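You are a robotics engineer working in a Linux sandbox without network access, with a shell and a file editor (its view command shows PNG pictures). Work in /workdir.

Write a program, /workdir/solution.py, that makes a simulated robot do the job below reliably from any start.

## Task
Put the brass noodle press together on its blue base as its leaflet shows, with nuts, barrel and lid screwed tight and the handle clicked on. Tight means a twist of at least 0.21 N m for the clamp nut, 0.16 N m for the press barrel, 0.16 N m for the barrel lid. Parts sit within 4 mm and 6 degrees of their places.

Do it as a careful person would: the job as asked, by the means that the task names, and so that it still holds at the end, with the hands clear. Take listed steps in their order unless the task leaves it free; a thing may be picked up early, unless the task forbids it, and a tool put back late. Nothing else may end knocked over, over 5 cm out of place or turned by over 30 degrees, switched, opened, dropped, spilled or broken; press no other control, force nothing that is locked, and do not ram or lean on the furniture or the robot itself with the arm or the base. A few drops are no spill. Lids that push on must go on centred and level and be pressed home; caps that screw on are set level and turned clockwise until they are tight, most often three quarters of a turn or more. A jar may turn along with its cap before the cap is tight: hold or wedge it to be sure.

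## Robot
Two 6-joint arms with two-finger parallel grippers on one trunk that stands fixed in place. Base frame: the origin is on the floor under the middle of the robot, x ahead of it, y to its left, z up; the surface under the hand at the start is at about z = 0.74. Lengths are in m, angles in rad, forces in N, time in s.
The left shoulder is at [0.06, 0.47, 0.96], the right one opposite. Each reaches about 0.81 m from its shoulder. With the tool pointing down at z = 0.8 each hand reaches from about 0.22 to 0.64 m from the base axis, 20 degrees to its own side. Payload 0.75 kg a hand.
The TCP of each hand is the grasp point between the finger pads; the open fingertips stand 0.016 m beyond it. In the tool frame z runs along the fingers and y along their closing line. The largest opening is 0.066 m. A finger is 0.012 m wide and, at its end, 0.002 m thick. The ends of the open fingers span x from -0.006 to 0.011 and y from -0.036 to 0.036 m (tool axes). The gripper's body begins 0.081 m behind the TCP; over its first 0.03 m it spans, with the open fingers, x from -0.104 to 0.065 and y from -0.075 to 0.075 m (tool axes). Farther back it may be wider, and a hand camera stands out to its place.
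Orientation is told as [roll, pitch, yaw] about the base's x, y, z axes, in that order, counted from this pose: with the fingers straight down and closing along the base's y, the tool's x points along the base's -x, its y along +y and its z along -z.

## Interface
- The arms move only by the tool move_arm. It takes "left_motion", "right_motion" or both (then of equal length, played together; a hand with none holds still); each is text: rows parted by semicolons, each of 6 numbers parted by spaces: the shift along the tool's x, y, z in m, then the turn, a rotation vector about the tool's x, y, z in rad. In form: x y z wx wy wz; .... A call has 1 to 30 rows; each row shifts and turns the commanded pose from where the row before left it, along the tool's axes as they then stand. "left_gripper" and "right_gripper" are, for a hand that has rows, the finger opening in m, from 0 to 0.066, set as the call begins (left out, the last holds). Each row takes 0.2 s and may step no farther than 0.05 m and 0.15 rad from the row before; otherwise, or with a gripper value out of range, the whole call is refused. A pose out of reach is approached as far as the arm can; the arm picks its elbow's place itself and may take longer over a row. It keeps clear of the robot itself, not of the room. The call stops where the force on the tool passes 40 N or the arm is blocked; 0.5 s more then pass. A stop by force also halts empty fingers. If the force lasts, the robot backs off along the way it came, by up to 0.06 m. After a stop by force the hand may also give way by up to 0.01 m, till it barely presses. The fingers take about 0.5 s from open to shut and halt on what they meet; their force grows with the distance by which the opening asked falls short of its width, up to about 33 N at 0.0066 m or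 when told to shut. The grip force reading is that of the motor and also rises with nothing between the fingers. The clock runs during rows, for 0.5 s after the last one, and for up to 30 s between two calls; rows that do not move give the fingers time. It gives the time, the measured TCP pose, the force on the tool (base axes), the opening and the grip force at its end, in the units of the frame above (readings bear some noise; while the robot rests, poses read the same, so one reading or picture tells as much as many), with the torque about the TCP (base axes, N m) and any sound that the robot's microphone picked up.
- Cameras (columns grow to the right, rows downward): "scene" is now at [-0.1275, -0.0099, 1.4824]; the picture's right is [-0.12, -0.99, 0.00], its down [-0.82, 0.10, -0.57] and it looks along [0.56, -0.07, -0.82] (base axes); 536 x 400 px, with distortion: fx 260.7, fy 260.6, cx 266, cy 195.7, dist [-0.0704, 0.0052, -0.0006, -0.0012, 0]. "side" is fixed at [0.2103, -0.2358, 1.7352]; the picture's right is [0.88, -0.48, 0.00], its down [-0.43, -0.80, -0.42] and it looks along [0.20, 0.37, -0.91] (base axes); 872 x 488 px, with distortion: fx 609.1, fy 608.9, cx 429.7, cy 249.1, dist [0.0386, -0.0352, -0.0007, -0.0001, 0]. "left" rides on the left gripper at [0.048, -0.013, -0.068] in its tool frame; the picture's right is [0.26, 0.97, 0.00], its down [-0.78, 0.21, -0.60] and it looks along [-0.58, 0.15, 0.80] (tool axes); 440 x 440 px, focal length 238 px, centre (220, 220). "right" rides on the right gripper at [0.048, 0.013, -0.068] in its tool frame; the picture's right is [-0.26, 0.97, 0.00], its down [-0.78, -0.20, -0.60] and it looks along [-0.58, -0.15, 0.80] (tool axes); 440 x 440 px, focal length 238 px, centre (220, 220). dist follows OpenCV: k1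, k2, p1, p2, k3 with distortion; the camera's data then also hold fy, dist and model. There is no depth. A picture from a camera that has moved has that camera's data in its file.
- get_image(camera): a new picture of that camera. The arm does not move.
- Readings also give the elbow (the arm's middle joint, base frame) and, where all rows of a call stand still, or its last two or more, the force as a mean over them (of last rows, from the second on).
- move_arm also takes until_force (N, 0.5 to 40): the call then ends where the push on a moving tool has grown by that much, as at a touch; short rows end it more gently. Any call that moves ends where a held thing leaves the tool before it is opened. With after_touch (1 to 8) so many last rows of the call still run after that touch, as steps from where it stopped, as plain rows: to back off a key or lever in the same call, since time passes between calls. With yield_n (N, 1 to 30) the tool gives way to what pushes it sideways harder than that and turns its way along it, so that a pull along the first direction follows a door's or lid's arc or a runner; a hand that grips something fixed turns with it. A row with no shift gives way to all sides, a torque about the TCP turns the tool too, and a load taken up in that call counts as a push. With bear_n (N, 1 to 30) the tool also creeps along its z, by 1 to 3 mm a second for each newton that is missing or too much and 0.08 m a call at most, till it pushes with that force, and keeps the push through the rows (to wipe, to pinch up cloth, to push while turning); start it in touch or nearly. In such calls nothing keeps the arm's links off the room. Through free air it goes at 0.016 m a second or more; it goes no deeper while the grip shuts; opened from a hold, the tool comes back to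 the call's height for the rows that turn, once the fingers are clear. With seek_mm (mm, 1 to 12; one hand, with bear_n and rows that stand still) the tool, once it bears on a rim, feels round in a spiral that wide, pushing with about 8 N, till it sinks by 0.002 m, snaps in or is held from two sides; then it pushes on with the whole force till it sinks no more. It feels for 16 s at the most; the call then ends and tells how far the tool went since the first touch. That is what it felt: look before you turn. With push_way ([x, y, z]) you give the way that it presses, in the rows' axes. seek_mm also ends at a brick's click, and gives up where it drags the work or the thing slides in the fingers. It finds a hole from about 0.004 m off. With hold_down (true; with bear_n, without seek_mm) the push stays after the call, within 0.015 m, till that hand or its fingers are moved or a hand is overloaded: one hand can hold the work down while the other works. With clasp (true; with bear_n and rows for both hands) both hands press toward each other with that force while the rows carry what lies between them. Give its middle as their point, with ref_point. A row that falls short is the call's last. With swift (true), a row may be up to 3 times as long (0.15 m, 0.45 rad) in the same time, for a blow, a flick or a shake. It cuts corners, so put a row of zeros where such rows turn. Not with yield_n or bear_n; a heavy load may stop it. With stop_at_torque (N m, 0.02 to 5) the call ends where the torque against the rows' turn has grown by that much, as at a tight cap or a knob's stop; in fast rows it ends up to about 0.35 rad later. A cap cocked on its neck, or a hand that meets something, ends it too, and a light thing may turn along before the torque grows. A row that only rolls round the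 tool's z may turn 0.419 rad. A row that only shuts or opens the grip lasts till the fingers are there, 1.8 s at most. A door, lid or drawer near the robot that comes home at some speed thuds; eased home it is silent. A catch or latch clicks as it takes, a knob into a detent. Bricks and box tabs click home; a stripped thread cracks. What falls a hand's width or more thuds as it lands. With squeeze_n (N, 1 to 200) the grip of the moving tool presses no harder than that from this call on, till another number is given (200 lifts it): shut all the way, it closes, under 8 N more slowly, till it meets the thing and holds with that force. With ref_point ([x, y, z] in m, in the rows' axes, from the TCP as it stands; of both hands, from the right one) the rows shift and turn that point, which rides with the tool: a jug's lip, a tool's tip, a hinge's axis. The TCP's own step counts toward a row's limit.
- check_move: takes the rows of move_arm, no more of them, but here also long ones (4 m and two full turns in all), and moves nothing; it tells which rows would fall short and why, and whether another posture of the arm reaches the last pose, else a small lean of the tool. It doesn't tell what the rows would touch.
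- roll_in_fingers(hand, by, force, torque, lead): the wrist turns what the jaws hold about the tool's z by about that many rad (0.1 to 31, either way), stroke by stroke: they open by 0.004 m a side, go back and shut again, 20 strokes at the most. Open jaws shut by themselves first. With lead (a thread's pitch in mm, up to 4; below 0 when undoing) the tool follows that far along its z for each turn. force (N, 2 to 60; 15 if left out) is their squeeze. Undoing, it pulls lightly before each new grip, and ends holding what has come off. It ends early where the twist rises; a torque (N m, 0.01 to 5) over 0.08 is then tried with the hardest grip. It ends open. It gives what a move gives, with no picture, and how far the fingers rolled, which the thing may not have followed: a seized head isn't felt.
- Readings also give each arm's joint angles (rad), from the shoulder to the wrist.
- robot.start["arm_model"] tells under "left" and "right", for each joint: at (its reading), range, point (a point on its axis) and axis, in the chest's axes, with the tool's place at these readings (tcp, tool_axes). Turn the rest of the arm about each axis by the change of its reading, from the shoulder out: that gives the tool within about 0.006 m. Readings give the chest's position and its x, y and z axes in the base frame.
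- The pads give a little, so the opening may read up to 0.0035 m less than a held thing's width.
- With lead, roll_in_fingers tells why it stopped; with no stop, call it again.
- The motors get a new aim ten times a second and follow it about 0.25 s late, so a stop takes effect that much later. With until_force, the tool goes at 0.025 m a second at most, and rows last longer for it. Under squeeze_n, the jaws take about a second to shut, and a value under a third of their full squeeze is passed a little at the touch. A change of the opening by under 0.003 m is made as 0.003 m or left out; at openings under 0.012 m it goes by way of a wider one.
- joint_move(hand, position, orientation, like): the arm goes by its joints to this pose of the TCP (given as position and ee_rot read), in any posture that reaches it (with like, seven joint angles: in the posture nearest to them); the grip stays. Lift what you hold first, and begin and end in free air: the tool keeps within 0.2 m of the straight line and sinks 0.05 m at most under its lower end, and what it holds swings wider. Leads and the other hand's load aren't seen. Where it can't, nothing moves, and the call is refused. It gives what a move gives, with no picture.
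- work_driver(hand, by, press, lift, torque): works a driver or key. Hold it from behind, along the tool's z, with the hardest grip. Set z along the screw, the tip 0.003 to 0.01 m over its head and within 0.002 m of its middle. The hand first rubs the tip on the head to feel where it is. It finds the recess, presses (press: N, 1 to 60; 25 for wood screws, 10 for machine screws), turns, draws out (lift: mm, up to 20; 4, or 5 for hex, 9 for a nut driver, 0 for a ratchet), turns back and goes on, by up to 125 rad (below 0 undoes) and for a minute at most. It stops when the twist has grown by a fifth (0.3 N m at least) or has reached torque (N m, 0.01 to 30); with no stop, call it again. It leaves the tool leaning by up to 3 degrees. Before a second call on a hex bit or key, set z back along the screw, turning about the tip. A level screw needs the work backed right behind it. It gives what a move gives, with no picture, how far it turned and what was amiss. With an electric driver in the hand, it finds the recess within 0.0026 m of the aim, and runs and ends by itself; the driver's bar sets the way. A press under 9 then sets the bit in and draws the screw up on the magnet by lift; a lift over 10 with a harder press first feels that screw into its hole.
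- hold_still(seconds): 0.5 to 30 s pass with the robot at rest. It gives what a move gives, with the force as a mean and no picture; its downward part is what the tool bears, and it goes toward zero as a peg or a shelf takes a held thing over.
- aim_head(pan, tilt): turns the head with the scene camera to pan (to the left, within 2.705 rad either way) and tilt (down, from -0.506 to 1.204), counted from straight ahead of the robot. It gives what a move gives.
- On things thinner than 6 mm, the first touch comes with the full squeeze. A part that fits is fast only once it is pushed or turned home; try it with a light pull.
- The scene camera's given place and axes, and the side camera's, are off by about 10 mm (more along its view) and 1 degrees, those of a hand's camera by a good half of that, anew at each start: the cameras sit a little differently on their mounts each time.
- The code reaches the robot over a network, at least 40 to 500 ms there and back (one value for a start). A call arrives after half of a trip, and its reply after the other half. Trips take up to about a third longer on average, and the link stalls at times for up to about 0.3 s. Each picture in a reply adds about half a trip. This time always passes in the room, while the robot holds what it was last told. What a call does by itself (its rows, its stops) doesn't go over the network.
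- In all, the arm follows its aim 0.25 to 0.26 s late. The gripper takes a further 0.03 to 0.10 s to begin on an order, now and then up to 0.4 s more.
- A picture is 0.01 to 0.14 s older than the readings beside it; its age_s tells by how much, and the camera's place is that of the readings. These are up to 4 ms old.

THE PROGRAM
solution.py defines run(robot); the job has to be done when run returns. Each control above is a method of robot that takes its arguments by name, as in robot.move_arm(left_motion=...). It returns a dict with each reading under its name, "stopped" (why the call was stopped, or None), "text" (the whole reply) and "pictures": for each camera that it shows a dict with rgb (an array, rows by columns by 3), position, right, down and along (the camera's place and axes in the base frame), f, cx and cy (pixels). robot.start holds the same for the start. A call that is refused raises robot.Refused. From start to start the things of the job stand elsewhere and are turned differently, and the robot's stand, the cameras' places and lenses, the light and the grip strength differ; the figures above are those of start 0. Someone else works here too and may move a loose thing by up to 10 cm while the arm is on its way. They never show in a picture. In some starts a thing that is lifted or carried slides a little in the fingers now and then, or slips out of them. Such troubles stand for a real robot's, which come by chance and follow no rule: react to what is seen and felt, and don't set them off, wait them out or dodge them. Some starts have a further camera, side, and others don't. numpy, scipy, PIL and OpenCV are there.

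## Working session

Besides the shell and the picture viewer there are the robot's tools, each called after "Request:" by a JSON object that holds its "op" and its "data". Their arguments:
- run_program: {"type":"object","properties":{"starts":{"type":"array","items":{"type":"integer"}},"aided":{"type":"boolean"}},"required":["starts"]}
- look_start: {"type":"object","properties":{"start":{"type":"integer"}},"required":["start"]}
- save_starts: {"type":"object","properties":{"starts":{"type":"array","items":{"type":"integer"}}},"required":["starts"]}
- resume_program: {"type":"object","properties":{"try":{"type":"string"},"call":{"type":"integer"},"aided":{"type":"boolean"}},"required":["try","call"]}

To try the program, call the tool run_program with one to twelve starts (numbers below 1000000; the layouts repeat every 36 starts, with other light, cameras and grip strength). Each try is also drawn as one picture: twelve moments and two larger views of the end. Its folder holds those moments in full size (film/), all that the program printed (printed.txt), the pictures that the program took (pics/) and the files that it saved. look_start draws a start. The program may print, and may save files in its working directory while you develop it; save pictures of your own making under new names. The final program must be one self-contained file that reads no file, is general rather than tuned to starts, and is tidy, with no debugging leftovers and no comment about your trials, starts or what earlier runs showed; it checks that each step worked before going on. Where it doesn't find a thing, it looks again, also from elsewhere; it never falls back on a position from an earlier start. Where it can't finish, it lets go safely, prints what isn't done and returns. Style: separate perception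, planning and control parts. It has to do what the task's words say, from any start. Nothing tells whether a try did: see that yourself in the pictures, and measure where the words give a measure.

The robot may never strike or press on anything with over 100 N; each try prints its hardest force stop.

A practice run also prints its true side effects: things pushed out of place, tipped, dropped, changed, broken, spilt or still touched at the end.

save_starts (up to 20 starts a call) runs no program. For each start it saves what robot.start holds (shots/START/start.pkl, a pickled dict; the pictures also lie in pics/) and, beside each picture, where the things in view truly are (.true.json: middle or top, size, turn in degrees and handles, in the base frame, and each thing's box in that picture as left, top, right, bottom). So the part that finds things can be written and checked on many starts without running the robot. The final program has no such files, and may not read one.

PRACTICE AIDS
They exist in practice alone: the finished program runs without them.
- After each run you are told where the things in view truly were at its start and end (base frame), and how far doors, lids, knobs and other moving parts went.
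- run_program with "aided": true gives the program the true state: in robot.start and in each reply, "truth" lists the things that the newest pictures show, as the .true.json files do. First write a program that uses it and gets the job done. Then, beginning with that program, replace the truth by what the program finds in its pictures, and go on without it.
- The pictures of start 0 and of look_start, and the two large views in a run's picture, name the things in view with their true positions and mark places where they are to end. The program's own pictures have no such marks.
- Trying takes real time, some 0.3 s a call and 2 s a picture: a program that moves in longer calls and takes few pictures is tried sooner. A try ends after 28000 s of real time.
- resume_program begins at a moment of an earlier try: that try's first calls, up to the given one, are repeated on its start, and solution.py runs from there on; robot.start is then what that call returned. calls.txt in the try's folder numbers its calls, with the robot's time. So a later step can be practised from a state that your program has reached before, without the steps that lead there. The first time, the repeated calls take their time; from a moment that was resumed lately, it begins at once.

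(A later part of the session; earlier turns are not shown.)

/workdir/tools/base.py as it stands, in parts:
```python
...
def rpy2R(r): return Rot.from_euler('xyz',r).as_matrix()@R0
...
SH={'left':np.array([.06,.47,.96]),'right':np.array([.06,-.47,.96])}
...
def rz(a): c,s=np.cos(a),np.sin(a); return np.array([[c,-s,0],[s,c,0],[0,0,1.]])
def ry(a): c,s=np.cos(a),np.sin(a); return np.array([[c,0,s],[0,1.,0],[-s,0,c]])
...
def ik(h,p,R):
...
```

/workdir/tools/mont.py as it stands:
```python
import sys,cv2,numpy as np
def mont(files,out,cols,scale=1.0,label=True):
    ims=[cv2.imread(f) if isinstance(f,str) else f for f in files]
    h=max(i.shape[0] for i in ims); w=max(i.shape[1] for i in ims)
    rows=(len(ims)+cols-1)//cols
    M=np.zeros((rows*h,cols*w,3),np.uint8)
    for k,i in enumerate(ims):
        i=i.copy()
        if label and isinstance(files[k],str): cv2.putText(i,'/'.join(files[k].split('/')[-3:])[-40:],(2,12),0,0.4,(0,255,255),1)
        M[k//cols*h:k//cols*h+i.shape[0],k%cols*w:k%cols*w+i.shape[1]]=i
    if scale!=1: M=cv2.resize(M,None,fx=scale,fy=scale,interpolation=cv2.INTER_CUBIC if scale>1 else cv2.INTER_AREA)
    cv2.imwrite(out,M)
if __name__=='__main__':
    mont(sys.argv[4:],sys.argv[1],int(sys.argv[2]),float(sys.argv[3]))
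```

Request:
{"op": "run_program", "data": {"starts": [2], "aided": true}}

```text
start 2: the program ran to its end; ended at 61 s after 54 calls; force stops 0; side effects: none; picture: runs/006_start2/film.png
truly, at the start (base frame, m): press base middle [0.534, 0.121, 0.794], turned -91.0 degrees; enamel dish middle [0.493, 0.315, 0.755], turned 120.0 degrees; press bridge middle [0.34, 0.301, 0.748], turned -70.0 degrees; pierced die middle [0.618, -0.214, 0.748], turned -164.0 degrees; plunger middle [0.52, -0.228, 0.803], turned -81.0 degrees; clamp nut middle [0.338, 0.092, 0.747], turned -75.0 degrees; clamp nut middle [0.288, -0.076, 0.747], turned 86.0 degrees; press barrel middle [0.542, -0.106, 0.767], turned -141.0 degrees; barrel lid middle [0.394, 0.006, 0.749], turned -33.0 degrees; cross handle middle [0.391, -0.104, 0.754], turned 21.0 degrees; stove tank middle [0.46, -0.625, 0.798], turned -90.0 degrees; wick knob middle [0.325, -0.475, 0.749], turned 90.0 degrees; pot stand middle [0.485, -0.38, 0.811], turned -90.0 degrees; filler cap middle [0.325, -0.4, 0.748], turned 90.0 degrees; press leaflet middle [0.756, 0.053, 0.873], turned -80.0 degrees; flame spreader middle [0.325, -0.315, 0.754], turned -90.0 degrees
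truly, at the end (base frame, m): press base middle [0.534, 0.121, 0.794], turned -91.0 degrees; enamel dish middle [0.493, 0.315, 0.755], turned 120.0 degrees; press bridge middle [0.34, 0.301, 0.748], turned -70.0 degrees; pierced die middle [0.618, -0.214, 0.748], turned -164.0 degrees; plunger middle [0.52, -0.228, 0.803], turned -81.0 degrees; clamp nut middle [0.338, 0.092, 0.747], turned -75.0 degrees; clamp nut middle [0.288, -0.076, 0.747], turned 86.0 degrees; press barrel middle [0.542, -0.106, 0.767], turned -141.0 degrees; barrel lid middle [0.394, 0.006, 0.749], turned -33.0 degrees; cross handle middle [0.391, -0.104, 0.754], turned 21.0 degrees; pot stand middle [0.485, -0.38, 0.811], turned -90.0 degrees; flame spreader middle [0.325, -0.315, 0.754], turned -90.0 degrees; filler cap middle [0.325, -0.4, 0.748], turned 90.0 degrees; press leaflet middle [0.756, 0.053, 0.873], turned -80.0 degrees; wick knob middle [0.325, -0.475, 0.749], turned 90.0 degrees; stove tank middle [0.46, -0.625, 0.798], turned -90.0 degrees
 left t 31.8 cmd [0.3713 0.0261 0.9   ] err [ 0.0027  0.0022 -0.0163] rerr [2.48 3.41 0.08] F [-7.2, 10.4, -0.3] w 0.0661 None []
barrel lid left t 33.2 cmd [0.3713 0.0261 0.7822] err [ 0.0006  0.0035 -0.011 ] rerr [2.11 3.15 0.25] F [0.9, -0.6, 2.2] w 0.0661 None []
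barrel lid left t 35.0 cmd [0.3574 0.0427 0.7673] err [ 0.0016 -0.0021 -0.0064] rerr [ 1.41  2.26 -0.72] F [3.5, -5.4, 5.0] w 0.0657 None []
 left t 37.8 cmd [0.35 0.1  0.95] err [ 0.0044 -0.003  -0.0132] rerr [ 2.2   3.08 -0.86] F [-7.2, 8.1, -0.4] w 0.0661 None []
 left t 40.2 cmd [0.3  0.35 1.  ] err [ 0.0101 -0.0078 -0.0012] rerr [ 1.6   3.38 -0.05] F [4.5, -4.4, 1.1] w 0.0661 None []
cross handle right t 42.4 cmd [ 0.366  -0.1205  0.794 ] err [-0.0048 -0.0082 -0.0072] rerr [-1.22  1.04 -0.55] F [-6.3, -7.1, 1.7] w 0.0661 None []
cross handle right t 44.1 cmd [ 0.3469 -0.1394  0.774 ] err [ 0.0009 -0.0037 -0.0102] rerr [-4.71  4.27 -0.2 ] F [5.5, 5.9, -5.6] w 0.0661 None []
 right t 46.0 cmd [ 0.3469 -0.1394  0.9   ] err [ 0.0054  0.0008 -0.0166] rerr [-5.09  4.36 -0.38] F [-0.2, -0.3, -5.1] w 0.0661 None []
 right t 47.5 cmd [ 0.495  -0.1283  0.9   ] err [ 0.0034  0.0069 -0.0178] rerr [-3.98  4.1   0.42] F [-10.6, -9.0, -0.8] w 0.0661 None []
press barrel right t 48.8 cmd [ 0.495  -0.1283  0.8138] err [ 0.0008  0.005  -0.0114] rerr [-3.69  3.53  0.52] F [1.6, 1.6, 3.1] w 0.0661 None []
press barrel right t 50.4 cmd [ 0.4837 -0.1369  0.7903] err [-0.0033 -0.0003 -0.0241] rerr [-4.69  4.85  0.11] F [8.0, 5.8, -5.5] w 0.0661 None []
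 right t 52.0 cmd [ 0.4837 -0.1369  0.9   ] err [ 0.0021  0.0031 -0.0306] rerr [-4.95  5.38 -0.17] F [-1.1, -0.4, -5.0] w 0.0661 None []
 right t 53.6 cmd [ 0.4966 -0.2519  0.9   ] err [ 0.0033  0.008  -0.0092] rerr [-3.52  4.25 -0.43] F [-10.9, -4.2, -0.3] w 0.0661 None []
plunger right t 54.4 cmd [ 0.4966 -0.2519  0.8931] err [ 0.0058  0.0092 -0.0048] rerr [-3.45  3.64 -0.1 ] F [-0.1, 0.2, 3.8] w 0.0661 None []
plunger right t 56.1 cmd [ 0.4974 -0.2534  0.8663] err [ 0.0047  0.0094 -0.0101] rerr [-3.7   4.41  0.77] F [6.7, 2.8, 0.7] w 0.0661 None []
 right t 57.3 cmd [ 0.4974 -0.2534  0.9   ] err [ 0.0013  0.0069 -0.0214] rerr [-3.93  5.28  0.32] F [-1.2, -0.5, -5.3] w 0.0661 None []
 right t 59.4 cmd [ 0.6157 -0.2542  0.9   ] err [-0.0044  0.0075 -0.0176] rerr [-1.98  3.96 -3.03] F [-9.1, -2.1, -0.3] w 0.0661 None []
pierced die right t 61.0 cmd [ 0.6157 -0.2542  0.7776] err [-0.0096  0.0053 -0.0124] rerr [-2.03  3.06 -2.54] F [2.9, 1.2, 2.1] w 0.0661 None []
```

```bash
cd /workdir; R=$(ls -d runs/*|tail -1); head -3 $R/printed.txt; ls $R/pics/*.png | grep -v 000_ | wc -l; python3 tools/mont.py v/m.png 4 1.1 $(ls $R/pics/*.png | grep -v 000_| head -16)
```

```text
jm 1.1 [ 0.0024  0.0007 -0.01  ] [0.019, 0.019, -0.002] None
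jm 3.5 [-0.0023 -0.0036 -0.008 ] [-0.014, 0.019, 0.003] None
 left t 4.3 cmd [0.33 0.2  1.  ] err [ 0.0012  0.0015 -0.0101] rerr [ 1.2   1.2  -0.13] F [5.8, -4.8, 0.5] w 0.0661 None []
17
```

View /workdir/v/m.png

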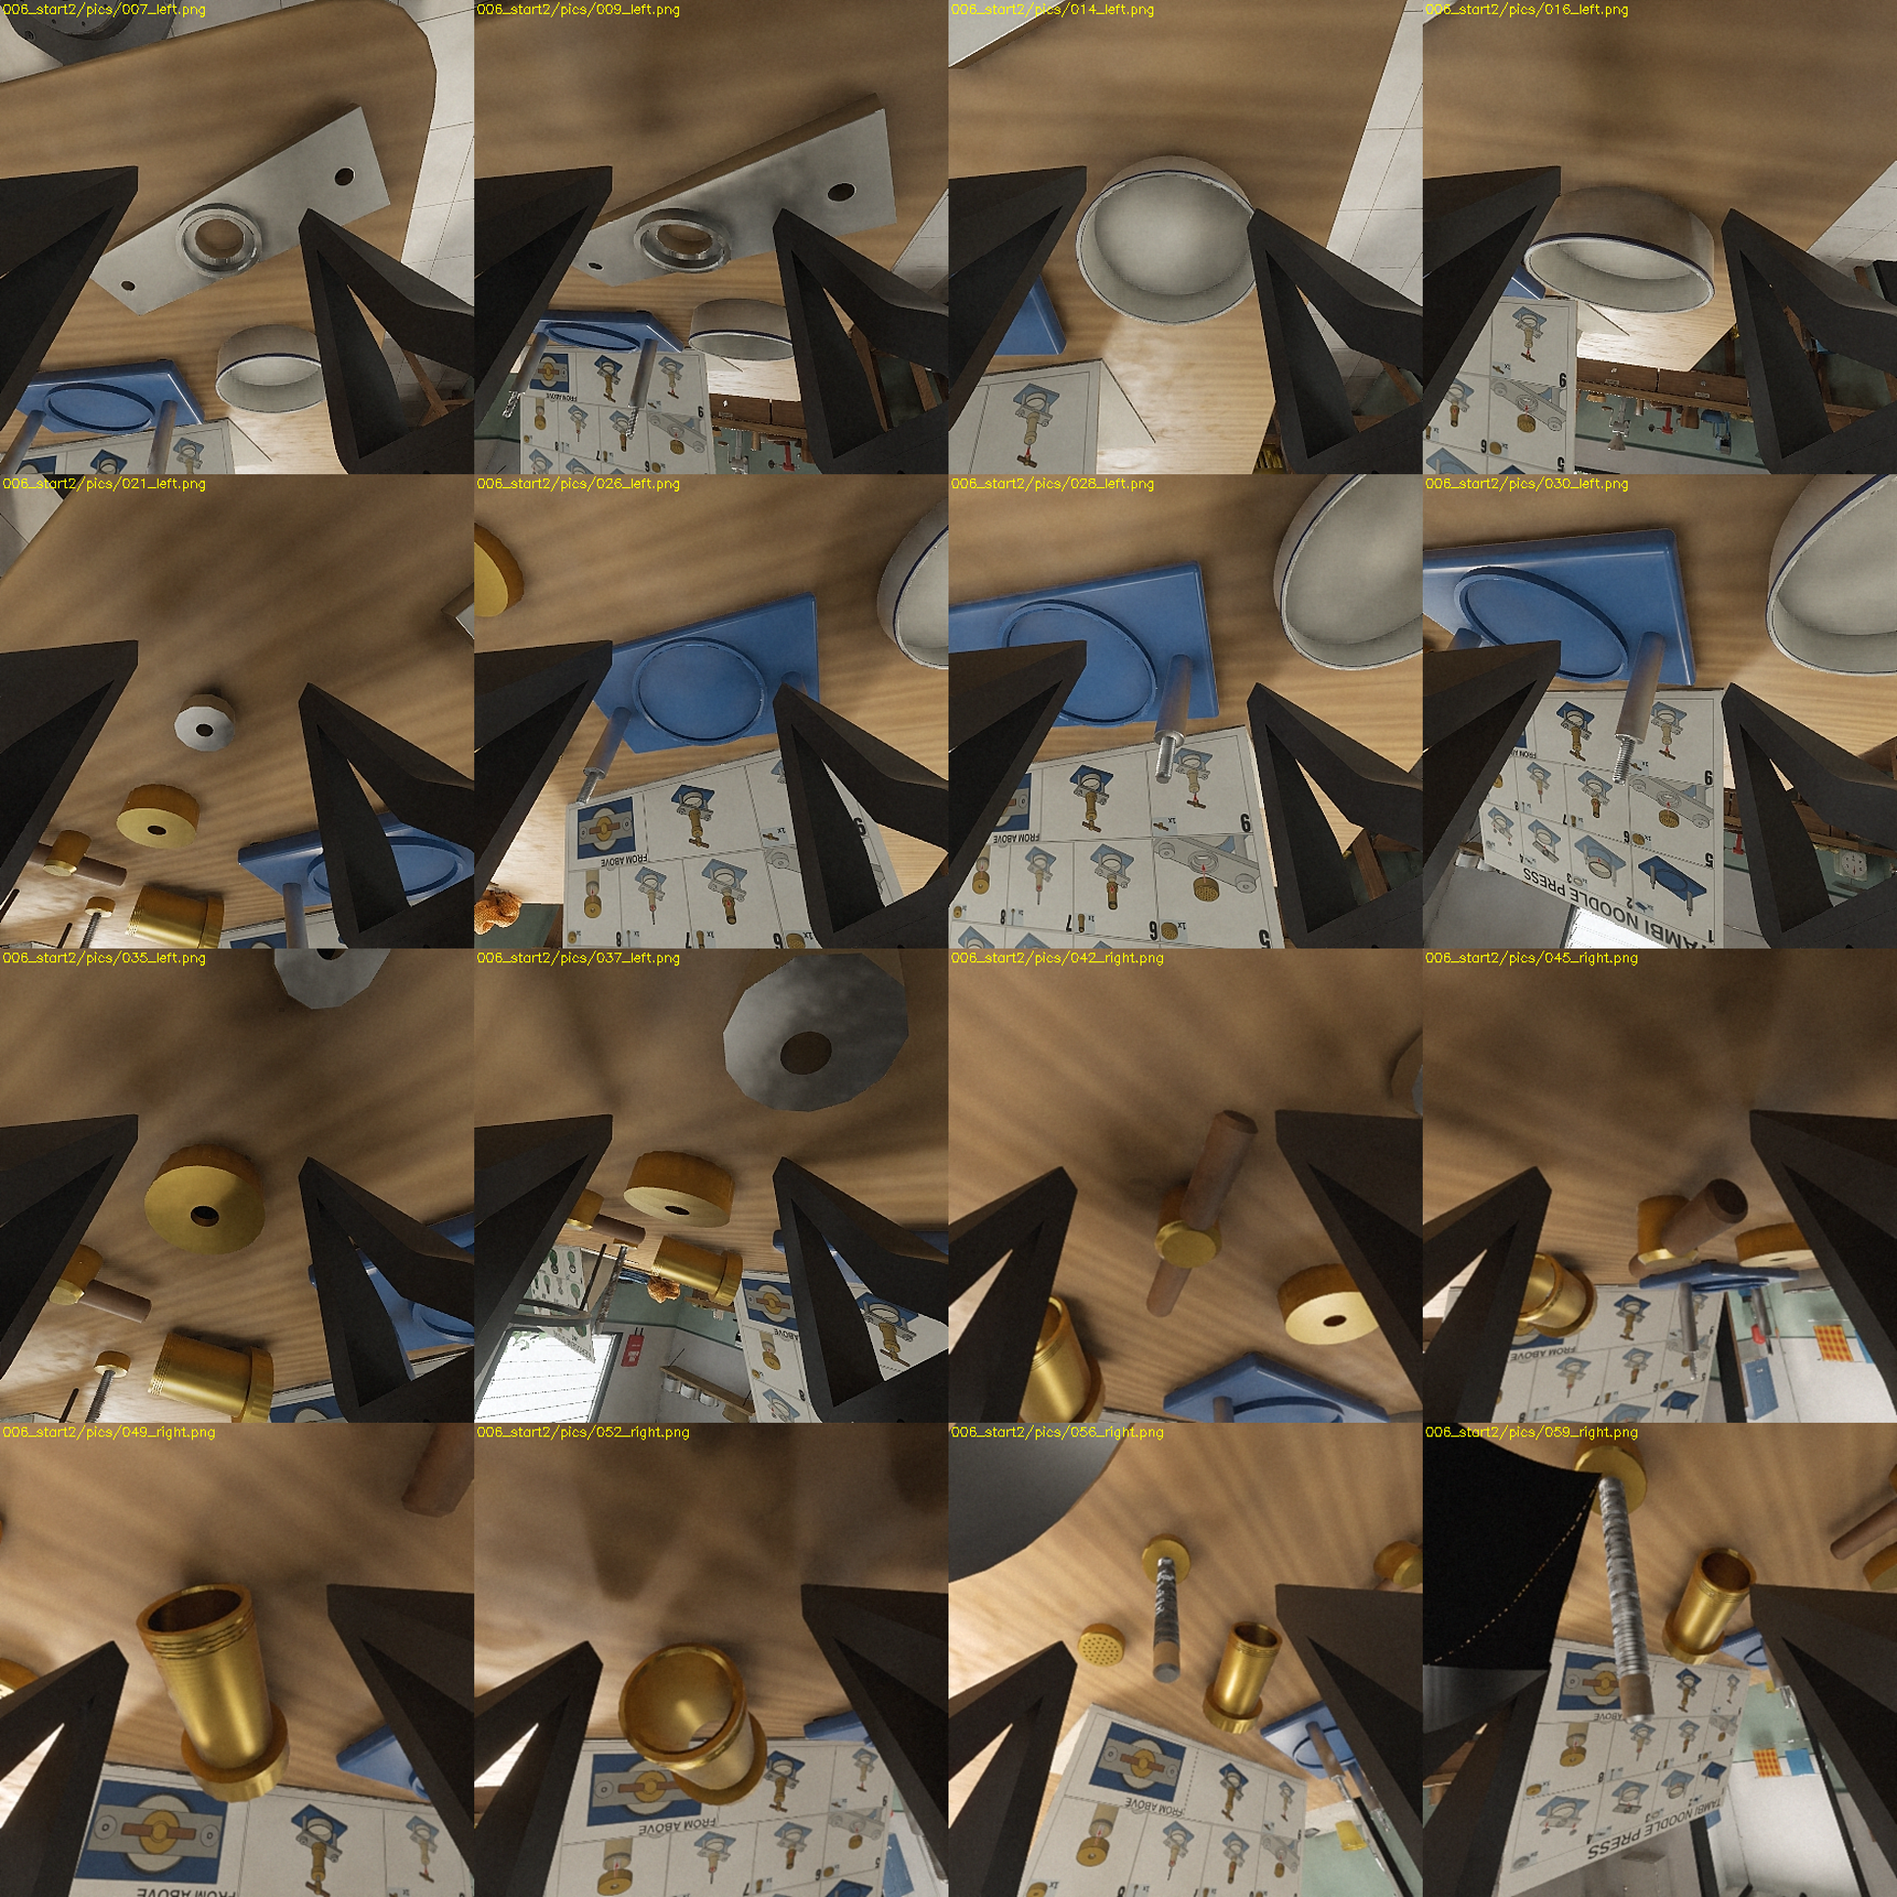

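```bash
cd /workdir; R=$(ls -d runs/*|tail -1); head -28 $R/printed.txt | cut -c1-170; python3 - <<'E'
import sys; sys.path.insert(0,'tools')
from base import *
L=pickle.load(open('runs/006_start2/log.pkl','rb'))
s=set()
for t,o in L:
    for l in o['text'].split('\n'):
        k=l.split(':')[0]
        if k not in s: s.add(k); print(l)
E
```

```text
jm 1.1 [ 0.0024  0.0007 -0.01  ] [0.019, 0.019, -0.002] None
jm 3.5 [-0.0023 -0.0036 -0.008 ] [-0.014, 0.019, 0.003] None
 left t 4.3 cmd [0.33 0.2  1.  ] err [ 0.0012  0.0015 -0.0101] rerr [ 1.2   1.2  -0.13] F [5.8, -4.8, 0.5] w 0.0661 None []
 left t 6.1 cmd [0.2998 0.313  0.9   ] err [-0.0017 -0.0004 -0.0053] rerr [0.77 1.28 0.29] F [5.3, -3.8, -1.0] w 0.0661 None []
press bridge left t 7.5 cmd [0.2998 0.313  0.804 ] err [-0.0001 -0.0001 -0.0005] rerr [0.02 0.26 0.  ] F [-0.5, -1.9, 2.7] w 0.0661 None []
press bridge left t 9.2 cmd [0.2999 0.3164 0.7735] err [0.0007 0.0009 0.0031] rerr [1.52 2.83 0.05] F [0.4, -1.8, 1.8] w 0.0661 None []
 left t 11.0 cmd [0.2999 0.3164 0.9   ] err [-0.0003 -0.0003 -0.006 ] rerr [ 2.22  3.95 -0.63] F [-0.3, -0.3, -4.3] w 0.0661 None []
 left t 12.8 cmd [0.4512 0.3188 0.9   ] err [-0.0011 -0.0026 -0.0102] rerr [ 1.65  3.67 -0.94] F [-7.1, 3.1, 0.3] w 0.0661 None []
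enamel dish left t 14.0 cmd [0.4512 0.3188 0.811 ] err [-0.001  -0.0024 -0.0051] rerr [ 1.47  3.18 -0.82] F [0.4, -0.3, 3.2] w 0.0661 None []
enamel dish left t 15.9 cmd [0.4306 0.3262 0.7847] err [-0.0034  0.0023 -0.0117] rerr [ 1.91  4.25 -0.01] F [4.8, -2.3, -5.7] w 0.0661 None []
 left t 17.4 cmd [0.4306 0.3262 0.9   ] err [-0.0007  0.0006 -0.0165] rerr [1.98 4.77 0.23] F [0.2, -0.6, -4.8] w 0.0661 None []
 left t 19.9 cmd [0.315  0.1118 0.9   ] err [ 0.0034  0.0034 -0.0102] rerr [2.36 3.25 0.53] F [-4.9, 6.3, -0.4] w 0.0661 None []
clamp nut left t 21.4 cmd [0.315  0.1118 0.7802] err [ 0.002   0.0045 -0.004 ] rerr [1.72 2.77 0.47] F [0.7, -0.3, 2.6] w 0.0661 None []
 left t 22.9 cmd [0.315  0.1118 0.9   ] err [ 0.001   0.0039 -0.02  ] rerr [ 3.16  4.03 -0.1 ] F [0.6, -0.4, -4.4] w 0.0661 None []
 left t 24.5 cmd [0.453  0.1583 0.9   ] err [-0.0009  0.     -0.0165] rerr [ 2.13  3.7  -0.73] F [-7.3, 6.3, -0.2] w 0.0661 None []
press base left t 25.4 cmd [0.453  0.1583 0.8743] err [ 0.0022 -0.0022 -0.0111] rerr [ 1.71  3.15 -0.74] F [0.2, -0.6, 2.5] w 0.0661 None []
press base left t 26.7 cmd [0.4884 0.2119 0.8696] err [-0.0003 -0.0012 -0.0247] rerr [ 2.41  4.36 -0.42] F [8.4, -5.7, -2.6] w 0.0661 None []
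press base left t 28.3 cmd [0.4797 0.217  0.8483] err [-0.0006  0.0009 -0.0224] rerr [ 2.47  4.46 -0.01] F [5.6, -4.5, -3.8] w 0.0661 None []
 left t 29.6 cmd [0.4797 0.217  0.9   ] err [-0.0017  0.0008 -0.0261] rerr [ 2.46  4.73 -0.05] F [-0.1, -0.4, -3.8] w 0.0661 None []
 left t 31.8 cmd [0.3713 0.0261 0.9   ] err [ 0.0027  0.0022 -0.0163] rerr [2.48 3.41 0.08] F [-7.2, 10.4, -0.3] w 0.0661 None []
barrel lid left t 33.2 cmd [0.3713 0.0261 0.7822] err [ 0.0006  0.0035 -0.011 ] rerr [2.11 3.15 0.25] F [0.9, -0.6, 2.2] w 0.0661 None []
barrel lid left t 35.0 cmd [0.3574 0.0427 0.7673] err [ 0.0016 -0.0021 -0.0064] rerr [ 1.41  2.26 -0.72] F [3.5, -5.4, 5.0] w 0.0657 None []
 left t 37.8 cmd [0.35 0.1  0.95] err [ 0.0044 -0.003  -0.0132] rerr [ 2.2   3.08 -0.86] F [-7.2, 8.1, -0.4] w 0.0661 None []
 left t 40.2 cmd [0.3  0.35 1.  ] err [ 0.0101 -0.0078 -0.0012] rerr [ 1.6   3.38 -0.05] F [4.5, -4.4, 1.1] w 0.0661 None []
cross handle right t 42.4 cmd [ 0.366  -0.1205  0.794 ] err [-0.0048 -0.0082 -0.0072] rerr [-1.22  1.04 -0.55] F [-6.3, -7.1, 1.7] w 0.0661 None []
cross handle right t 44.1 cmd [ 0.3469 -0.1394  0.774 ] err [ 0.0009 -0.0037 -0.0102] rerr [-4.71  4.27 -0.2 ] F [5.5, 5.9, -5.6] w 0.0661 None []
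 right t 46.0 cmd [ 0.3469 -0.1394  0.9   ] err [ 0.0054  0.0008 -0.0166] rerr [-5.09  4.36 -0.38] F [-0.2, -0.3, -5.1] w 0.0661 None []
 right t 47.5 cmd [ 0.495  -0.1283  0.9   ] err [ 0.0034  0.0069 -0.0178] rerr [-3.98  4.1   0.42] F [-10.6, -9.0, -0.8] w 0.0661 None []
time_s: 1.1
left_position: [0.3324, 0.2007, 0.99]
left_ee_rot: [0.019, 0.019, -0.002]
left_contact_force: [6.6, -5.2, 1.2]
left_torque: [0.02, -0.01, -0.1]
left_width: 0.0661
left_grip_force: 0.2
left_joint angles: [0.78, 0.12, 0.0, 1.656, 0.0, 1.395, 0.777]
left_elbow: [0.128, 0.4029, 1.251]
right_position: [0.3468, -0.6903, 0.9853]
right_ee_rot: [0.016, 0.023, -0.002]
right_contact_force: [-0.6, 0.9, -0.1]
right_torque: [-0.13, -0.05, -0.03]
right_width: 0.0661
right_grip_force: 0.0
right_joint angles: [-0.654, 0.054, 0.0, 1.758, -0.002, 1.358, -0.653]
right_elbow: [0.12, -0.5159, 1.2558]
chest position: [0.0003, -0.0001, 0.96]
chest axes: [[1.0, 0.0, 0.0], [0.0, 1.0, 0.0], [0.0, 0.0, 1.0]]
head pan, tilt: [-0.005, 0.874]
left_mean force: [6.14, -4.86, 0.35]
right_mean force: [-6.02, -6.46, -3.05]
left joints allow a turn about the tool's z of: [3.84, -2.269]
taken
left hand out of reach, approached as far as the arm can: row 4 (row 4: the arm can't take that pose from this posture; short by 0.004 m and 0.052 rad)
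right joints allow a turn about the tool's z of: [2.967, -2.967]
right hand out of reach, approached as far as the arm can: row 5 (row 5: the arm can't take that pose from this posture; short by 0.004 m and 0.07 rad)
```

```bash
cd /workdir; cat > tools/crop.py <<'E'
import sys,cv2,numpy as np
from mont import mont
def crop(f,x,y,w,size=600,gamma=0.8):
    im=cv2.imread(f) if isinstance(f,str) else f
    s=size/w; M=np.array([[s,0,-(x-w/2)*s+ (s-1)/2],[0,s,-(y-w/2)*s+(s-1)/2]])
    o=cv2.warpAffine(im,M,(size,size),flags=cv2.INTER_CUBIC)
    return (255*(o/255.)**gamma).astype(np.uint8)
E
python3 - <<'E'
import sys; sys.path.insert(0,'tools')
from crop import *
P='runs/006_start2/pics/'
import glob
last=sorted(glob.glob(P+'*right.png'))[-1]
mont([crop(P+'009_left.png',195,225,120),crop(P+'030_left.png',200,170,260),crop(P+'009_left.png',110,340,190),crop(last,220,230,130),crop(P+'049_right.png',200,250,220),crop(P+'035_left.png',190,235,140)],'v/m.png',3)
E
python3 - <<'E'
import sys; sys.path.insert(0,'tools')
from base import *
for h,p,pitch,c in (('left',(0.2999,0.3164,0.7735),-.4,(.34,.301)),('right',(0.3469,-0.1394,0.774),-.6,(.391,-.104))):
    yaw=np.arctan2(c[1]-SH[h][1],c[0]-SH[h][0]); print(ik(h,np.array(p),rpy2R((0,pitch,yaw))))
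L=pickle.load(open('runs/006_start2/log.pkl','rb'))
for t,o in L:
    if 'out of reach' in o['text']: print(o['left_joint angles'],o['right_joint angles'])
E
```

```text
[ 0.5795  0.1892  2.6419 -2.9838  0.0904  3.018 ]
[ 0.8632  0.4494  2.2049 -3.0037  0.1136  3.0274]
[0.569, 0.175, 0.0, 2.602, -0.248, 0.021, 0.272] [0.745, 0.147, 0.0, 1.611, 0.002, 1.407, 0.74]
[0.469, -0.192, 0.0, 1.991, 0.002, 1.41, 0.464] [0.853, 0.476, 0.0, 2.136, -0.206, 0.042, 0.222]
[0.466, -0.194, 0.0, 1.993, 0.002, 1.412, 0.463] [0.291, 1.133, 0.0, 0.302, 0.284, 1.712, -1.307]
```

View /workdir/v/m.png

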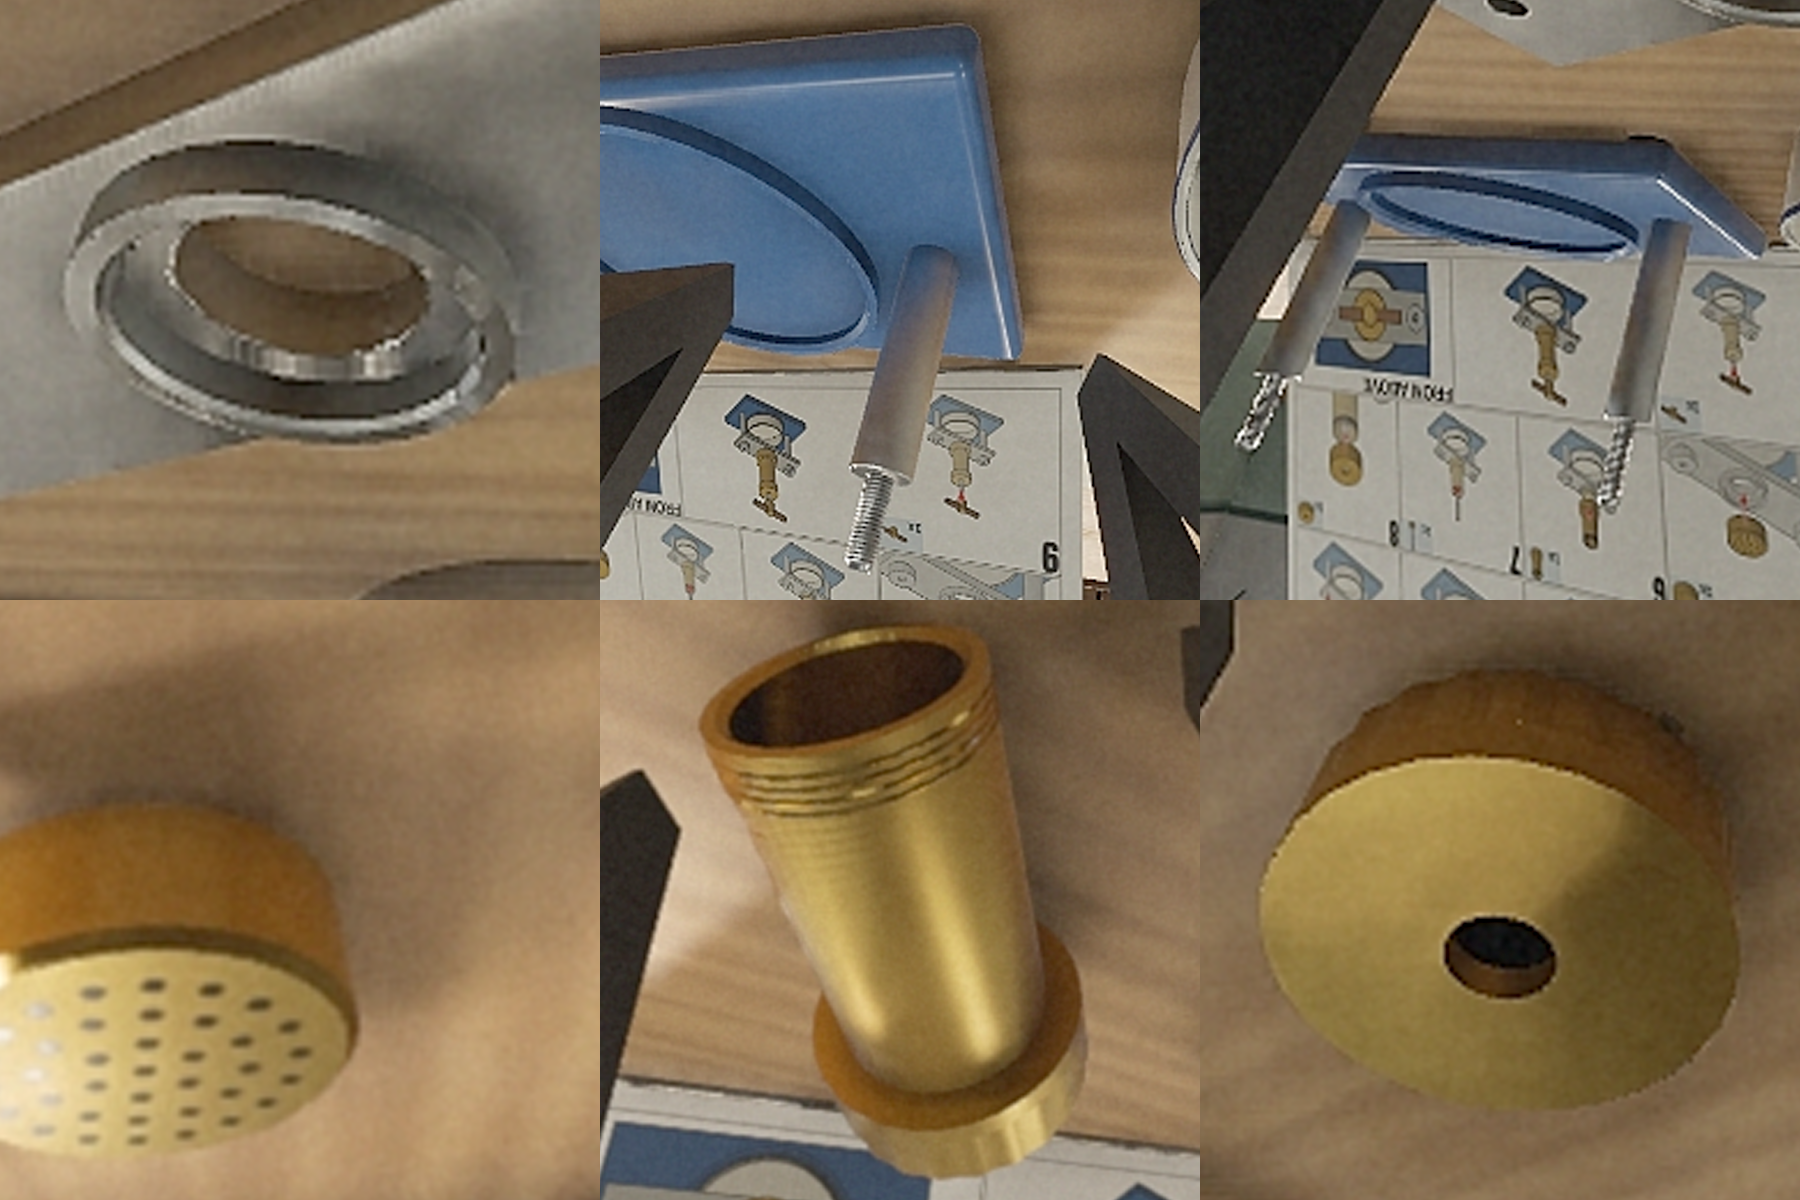

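```bash
cd /workdir; mkdir -p src; cat > tools/vis0.py <<'E'
import numpy as np, cv2, pickle
from scipy.spatial.transform import Rotation as Rot
from base import *
def T4(R=np.eye(3),p=(0,0,0)):
    T=np.eye(4);T[:3,:3]=R;T[:3,3]=p;return T
def inv(T): return T4(T[:3,:3].T,-T[:3,:3].T@T[:3,3])
def ap(T,P): return P@T[:3,:3].T+T[:3,3]
def rv(v): return cv2.Rodrigues(np.asarray(v,float))[0]
class Cam:
    def __init__(s,pic):
        s.rgb=pic['rgb']; A=np.c_[pic['right'],pic['down'],pic['along']]; u,_,vt=np.linalg.svd(A)
        s.T=T4(u@vt,pic['position']); s.f=pic['f']; s.c=np.array([pic['cx'],pic['cy']])-.5; s.dist=pic.get('dist')
        im=cv2.GaussianBlur(s.rgb.astype(np.float32),(0,0),.7)
        n=cv2.GaussianBlur(im.mean(2),(0,0),3)[...,None]+25
        M=np.array([[.33,.34,.33],[.8,-.8,0],[.4,.4,-.8]],np.float32); im=im@M.T
        s.gx=cv2.Scharr(im,-1,1,0)/32/n; s.gy=cv2.Scharr(im,-1,0,1)/32/n
    def pix(s,Q):
        u=Q[...,:2]/np.maximum(Q[...,2:],1e-3)
        if s.dist is not None:
            r2=np.minimum((u*u).sum(-1,keepdims=True),3); u=u*(1+s.dist[0]*r2+s.dist[1]*r2*r2)
        return u*s.f+s.c
    def prof(s,uv,n,ts):
        X=(uv[:,None]+n[:,None]*ts[None,:,None]).astype(np.float32)
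        g=cv2.remap(s.gx,X,None,cv2.INTER_CUBIC)*n[:,None,:1]+cv2.remap(s.gy,X,None,cv2.INTER_CUBIC)*n[:,None,1:]
        return np.linalg.norm(g,axis=2)
def tube(z0,z1,ro,ri=0,x=0,y=0,T=None): return ('t',T4(p=(x,y,0)) if T is None else T,z0,z1,ro,ri)
def box(hx,hy,z0,z1,hole=0): return ('b',np.eye(4),z0,z1,(hx,hy),hole)
def slab(o,d,lo,hi):
    d=np.where(np.abs(d)<1e-9,1e-9,d); a=(lo-o)/d;b=(hi-o)/d; return np.minimum(a,b),np.maximum(a,b)
def cyl(o,d,r):
    a=(d[:,:2]**2).sum(1)+1e-12;b=(o[:,:2]*d[:,:2]).sum(1);c=(o[:,:2]**2).sum(1)-r*r;D=b*b-a*c;s=np.sqrt(np.maximum(D,0))
    return np.where(D>0,(-b-s)/a,9),np.where(D>0,(-b+s)/a,-9)
def blocked(sol,P,C,e=2e-4):
    k,T,z0,z1,ro,ri=sol; Ti=inv(T); o=ap(Ti,P); d=ap(Ti,C)-o
    a,b=slab(o[:,2],d[:,2],z0+e,z1-e)
    for u,v in ([cyl(o,d,ro-e)] if k=='t' else [slab(o[:,i],d[:,i],e-ro[i],ro[i]-e) for i in(0,1)]): a=np.maximum(a,u);b=np.minimum(b,v)
    a=np.maximum(a,0);b=np.minimum(b,1);hit=a<b
    if ri: u,v=cyl(o,d,ri+e); hit&=~((u<=a)&(v>=b))
    return hit
def circ(z,r,n=48,x=0,y=0):
    a=np.arange(n)*2*np.pi/n; return np.c_[x+r*np.cos(a),y+r*np.sin(a),np.full(n,z)],np.c_[-np.sin(a),np.cos(a),0*a]
def seg(a,b,n):
    a=np.array(a,float);b=np.array(b,float);t=(np.arange(n)+.5)[:,None]/n; return a+(b-a)*t,np.tile((b-a)/np.linalg.norm(b-a),(n,1))
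def rect(hx,hy,z,n=24):
    c=[(hx,hy,z),(-hx,hy,z),(-hx,-hy,z),(hx,-hy,z)]; return [seg(c[i],c[(i+1)%4],n if i%2==0 else n//2) for i in range(4)]
def sil(sol,C,n=10):
    k,T,z0,z1,ro,ri=sol; c=ap(inv(T),C); a=np.arctan2(c[1],c[0]); b=np.arccos(min(1,ro/np.hypot(c[0],c[1]))); out=[]
    for t in(a-b,a+b):
        P,D=seg((ro*np.cos(t),ro*np.sin(t),z0),(ro*np.cos(t),ro*np.sin(t),z1),n); out.append((ap(T,P),D@T[:3,:3].T))
    return out
D0=dict(pl_z0=.003,pl_z1=.013,pl_c=.001,ring_o=.057,ring_i=.054,ring_z=.019,post_x=.078,post_r=.008,post_z=.083,stud_r=.004,stud_z=.109,
 br_t=.008,br_hr=.005,br_ro=.025,br_ri=.0215,br_z=.017,br_h=.016,
 d_r=.052,d_r0=.047,d_ri=.050,nut_r=.015,nut_h=.0042,lid_r=.028,lid_h=.0062,die_r=.0205,die_t=.0195,
 ba_c=.03,ba_cz=.016,ba_r=.023,ba_i=.019,pg_r=.0175,pg_z=.012,rod_r=.005,hub_r=.014,hub_t=.0125,bar_r=.008,bar_z=.018)
def model(name,D,C):
    g=type('g',(),D); S=[];E=[]
    if name=='press base':
        S=[box(.1,.062,g.pl_z0,g.pl_z1),tube(g.pl_z1,g.ring_z,g.ring_o,g.ring_i)]
        E=rect(.1-g.pl_c,.062-g.pl_c,g.pl_z1-.0003)+rect(.1-g.pl_c*.5,.062-g.pl_c*.5,g.pl_z0)+[circ(g.ring_z,g.ring_o),circ(g.ring_z,g.ring_i),circ(g.pl_z1,g.ring_o),circ(g.pl_z1,g.ring_i)]
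        S[0]=box(.1-g.pl_c,.062-g.pl_c,g.pl_z0,g.pl_z1-.0003)
        for x in(-g.post_x,g.post_x):
            a,b=tube(g.pl_z1,g.post_z,g.post_r,0,x),tube(g.post_z,g.stud_z,g.stud_r,0,x); S+=[a,b]
            E+=sil(a,C,14)+sil(b,C,6)+[circ(g.post_z,g.post_r,16,x),circ(g.pl_z1,g.post_r,16,x),circ(g.stud_z,g.stud_r-.0007,12,x)]
    if name=='press bridge':
        S=[box(.095,.029,0,g.br_t,g.br_h),tube(g.br_t,g.br_z,g.br_ro,g.br_ri)]
        E=rect(.095,.029,g.br_t)+rect(.095,.029,0)+[circ(g.br_t,g.br_hr,20,x) for x in(-g.post_x,g.post_x)]+[circ(g.br_z,g.br_ro),circ(g.br_t,g.br_ro),circ(g.br_t,g.br_h),circ(g.br_z,g.br_ri)]
    if name=='enamel dish':
        S=[tube(0,.03,g.d_r0,g.d_r0-.002),tube(.027,.03,g.d_r,g.d_ri)]; E=[circ(.0295,g.d_r),circ(.03,g.d_ri),circ(0,g.d_r0)]
    if name=='clamp nut':
        S=[tube(0,.015,g.nut_r)]; E=[circ(.015,g.nut_r),circ(.015,g.nut_h,24),circ(0,g.nut_r)]+sil(S[0],C,5)
    if name=='barrel lid':
        S=[tube(0,.019,g.lid_r)]; E=[circ(.019,g.lid_r),circ(.019,g.lid_h,24),circ(0,g.lid_r)]+sil(S[0],C,5)
    if name=='pierced die':
        S=[tube(0,.015,g.die_r)]; E=[circ(.016,g.die_t),circ(.015,g.die_r),circ(.001,g.die_r)]+sil(S[0],C,5)
    if name=='press barrel':
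        S=[tube(0,g.ba_cz,g.ba_c,g.ba_i),tube(g.ba_cz,.095,g.ba_r,g.ba_i)]
        E=[circ(0,g.ba_c),circ(g.ba_cz,g.ba_c),circ(g.ba_cz,g.ba_r),circ(.095,g.ba_r),circ(.095,g.ba_i)]+sil(S[0],C,4)+sil(S[1],C,16)
    if name=='plunger':
        S=[tube(0,g.pg_z,g.pg_r),tube(g.pg_z,.126,g.rod_r)]; E=[circ(0,g.pg_r),circ(g.pg_z,g.pg_r),circ(.126,g.rod_r-.0005,16)]+sil(S[0],C,4)+sil(S[1],C,24)
    if name=='cross handle':
        Tb=T4(ry(np.pi/2),(0,0,g.bar_z)); S=[tube(0,.027,g.hub_r),tube(-.055,.055,g.bar_r,T=Tb)]
        E=[circ(.028,g.hub_t),circ(0,g.hub_r)]+sil(S[0],C,6)+sil(S[1],C,24)
        for z in(-.055,.055): P,Dd=circ(z,g.bar_r-.0005,16); E.append((ap(Tb,P),Dd@Tb[:3,:3].T))
    return S,np.vstack([e[0] for e in E]),np.vstack([e[1] for e in E])
def true_pose(t):
    c=np.array(t['centre']); R=rz(np.radians(t['yaw']))
    return T4(R,(c[0],c[1],.74))
def finger_mask(rgb):
    g=cv2.GaussianBlur(rgb.astype(np.float32),(0,0),2); m=((g.max(2)<75)&(g.max(2)-g.min(2)<22)).astype(np.uint8)
    m=cv2.morphologyEx(m,cv2.MORPH_OPEN,np.ones((9,9)))
    return cv2.dilate(m,np.ones((13,13)))>0
def draw(cam,pts,z=2,cols=None):
    im=cv2.resize(cam.rgb[...,::-1],None,fx=z,fy=z,interpolation=cv2.INTER_CUBIC)
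    for k,uv in enumerate(pts):
        for u in uv: cv2.circle(im,tuple(np.round(((u+.5)*z-.5)*8).astype(int)),6,[(0,255,0),(0,0,255),(255,255,0)][k%3],-1,cv2.LINE_AA,3)
    return im
E
cat > tools/t1.py <<'E'
import sys; sys.path.insert(0,'tools')
from vis0 import *
from mont import mont
L=pickle.load(open('runs/006_start2/log.pkl','rb'))
import json,glob
TR={}
for f in glob.glob('shots/2/pics/*.true.json'):
    for t in json.load(open(f))['things']: TR[(t['name'],tuple(t['centre']))]=t
ims=[]
for tag,o in L:
    for h,pic in o.get('pictures',{}).items():
        cam=Cam(pic); pts=[]
        for t in TR.values():
            if not any(k in t['name'] for k in('press b','dish','nut','lid','die','plunger','handle')): continue
            T=true_pose(t)
            if t['tilt']>10: continue
            C=ap(inv(T),cam.T[:3,3]); S,P,Tn=model(t['name'],D0,C)
            v=np.ones(len(P),bool)
            for s in S: v&=~blocked(s,P,C)
            Q=ap(inv(cam.T)@T,P[v]); pts.append(cam.pix(Q[Q[:,2]>.02]))
        ims.append(draw(cam,[np.vstack(pts)],1))
mont([ims[i] for i in(0,2,4,5,6,8,10,14)],'v/m.png',4)
E
python3 tools/t1.py
```

```text
(no output)
```

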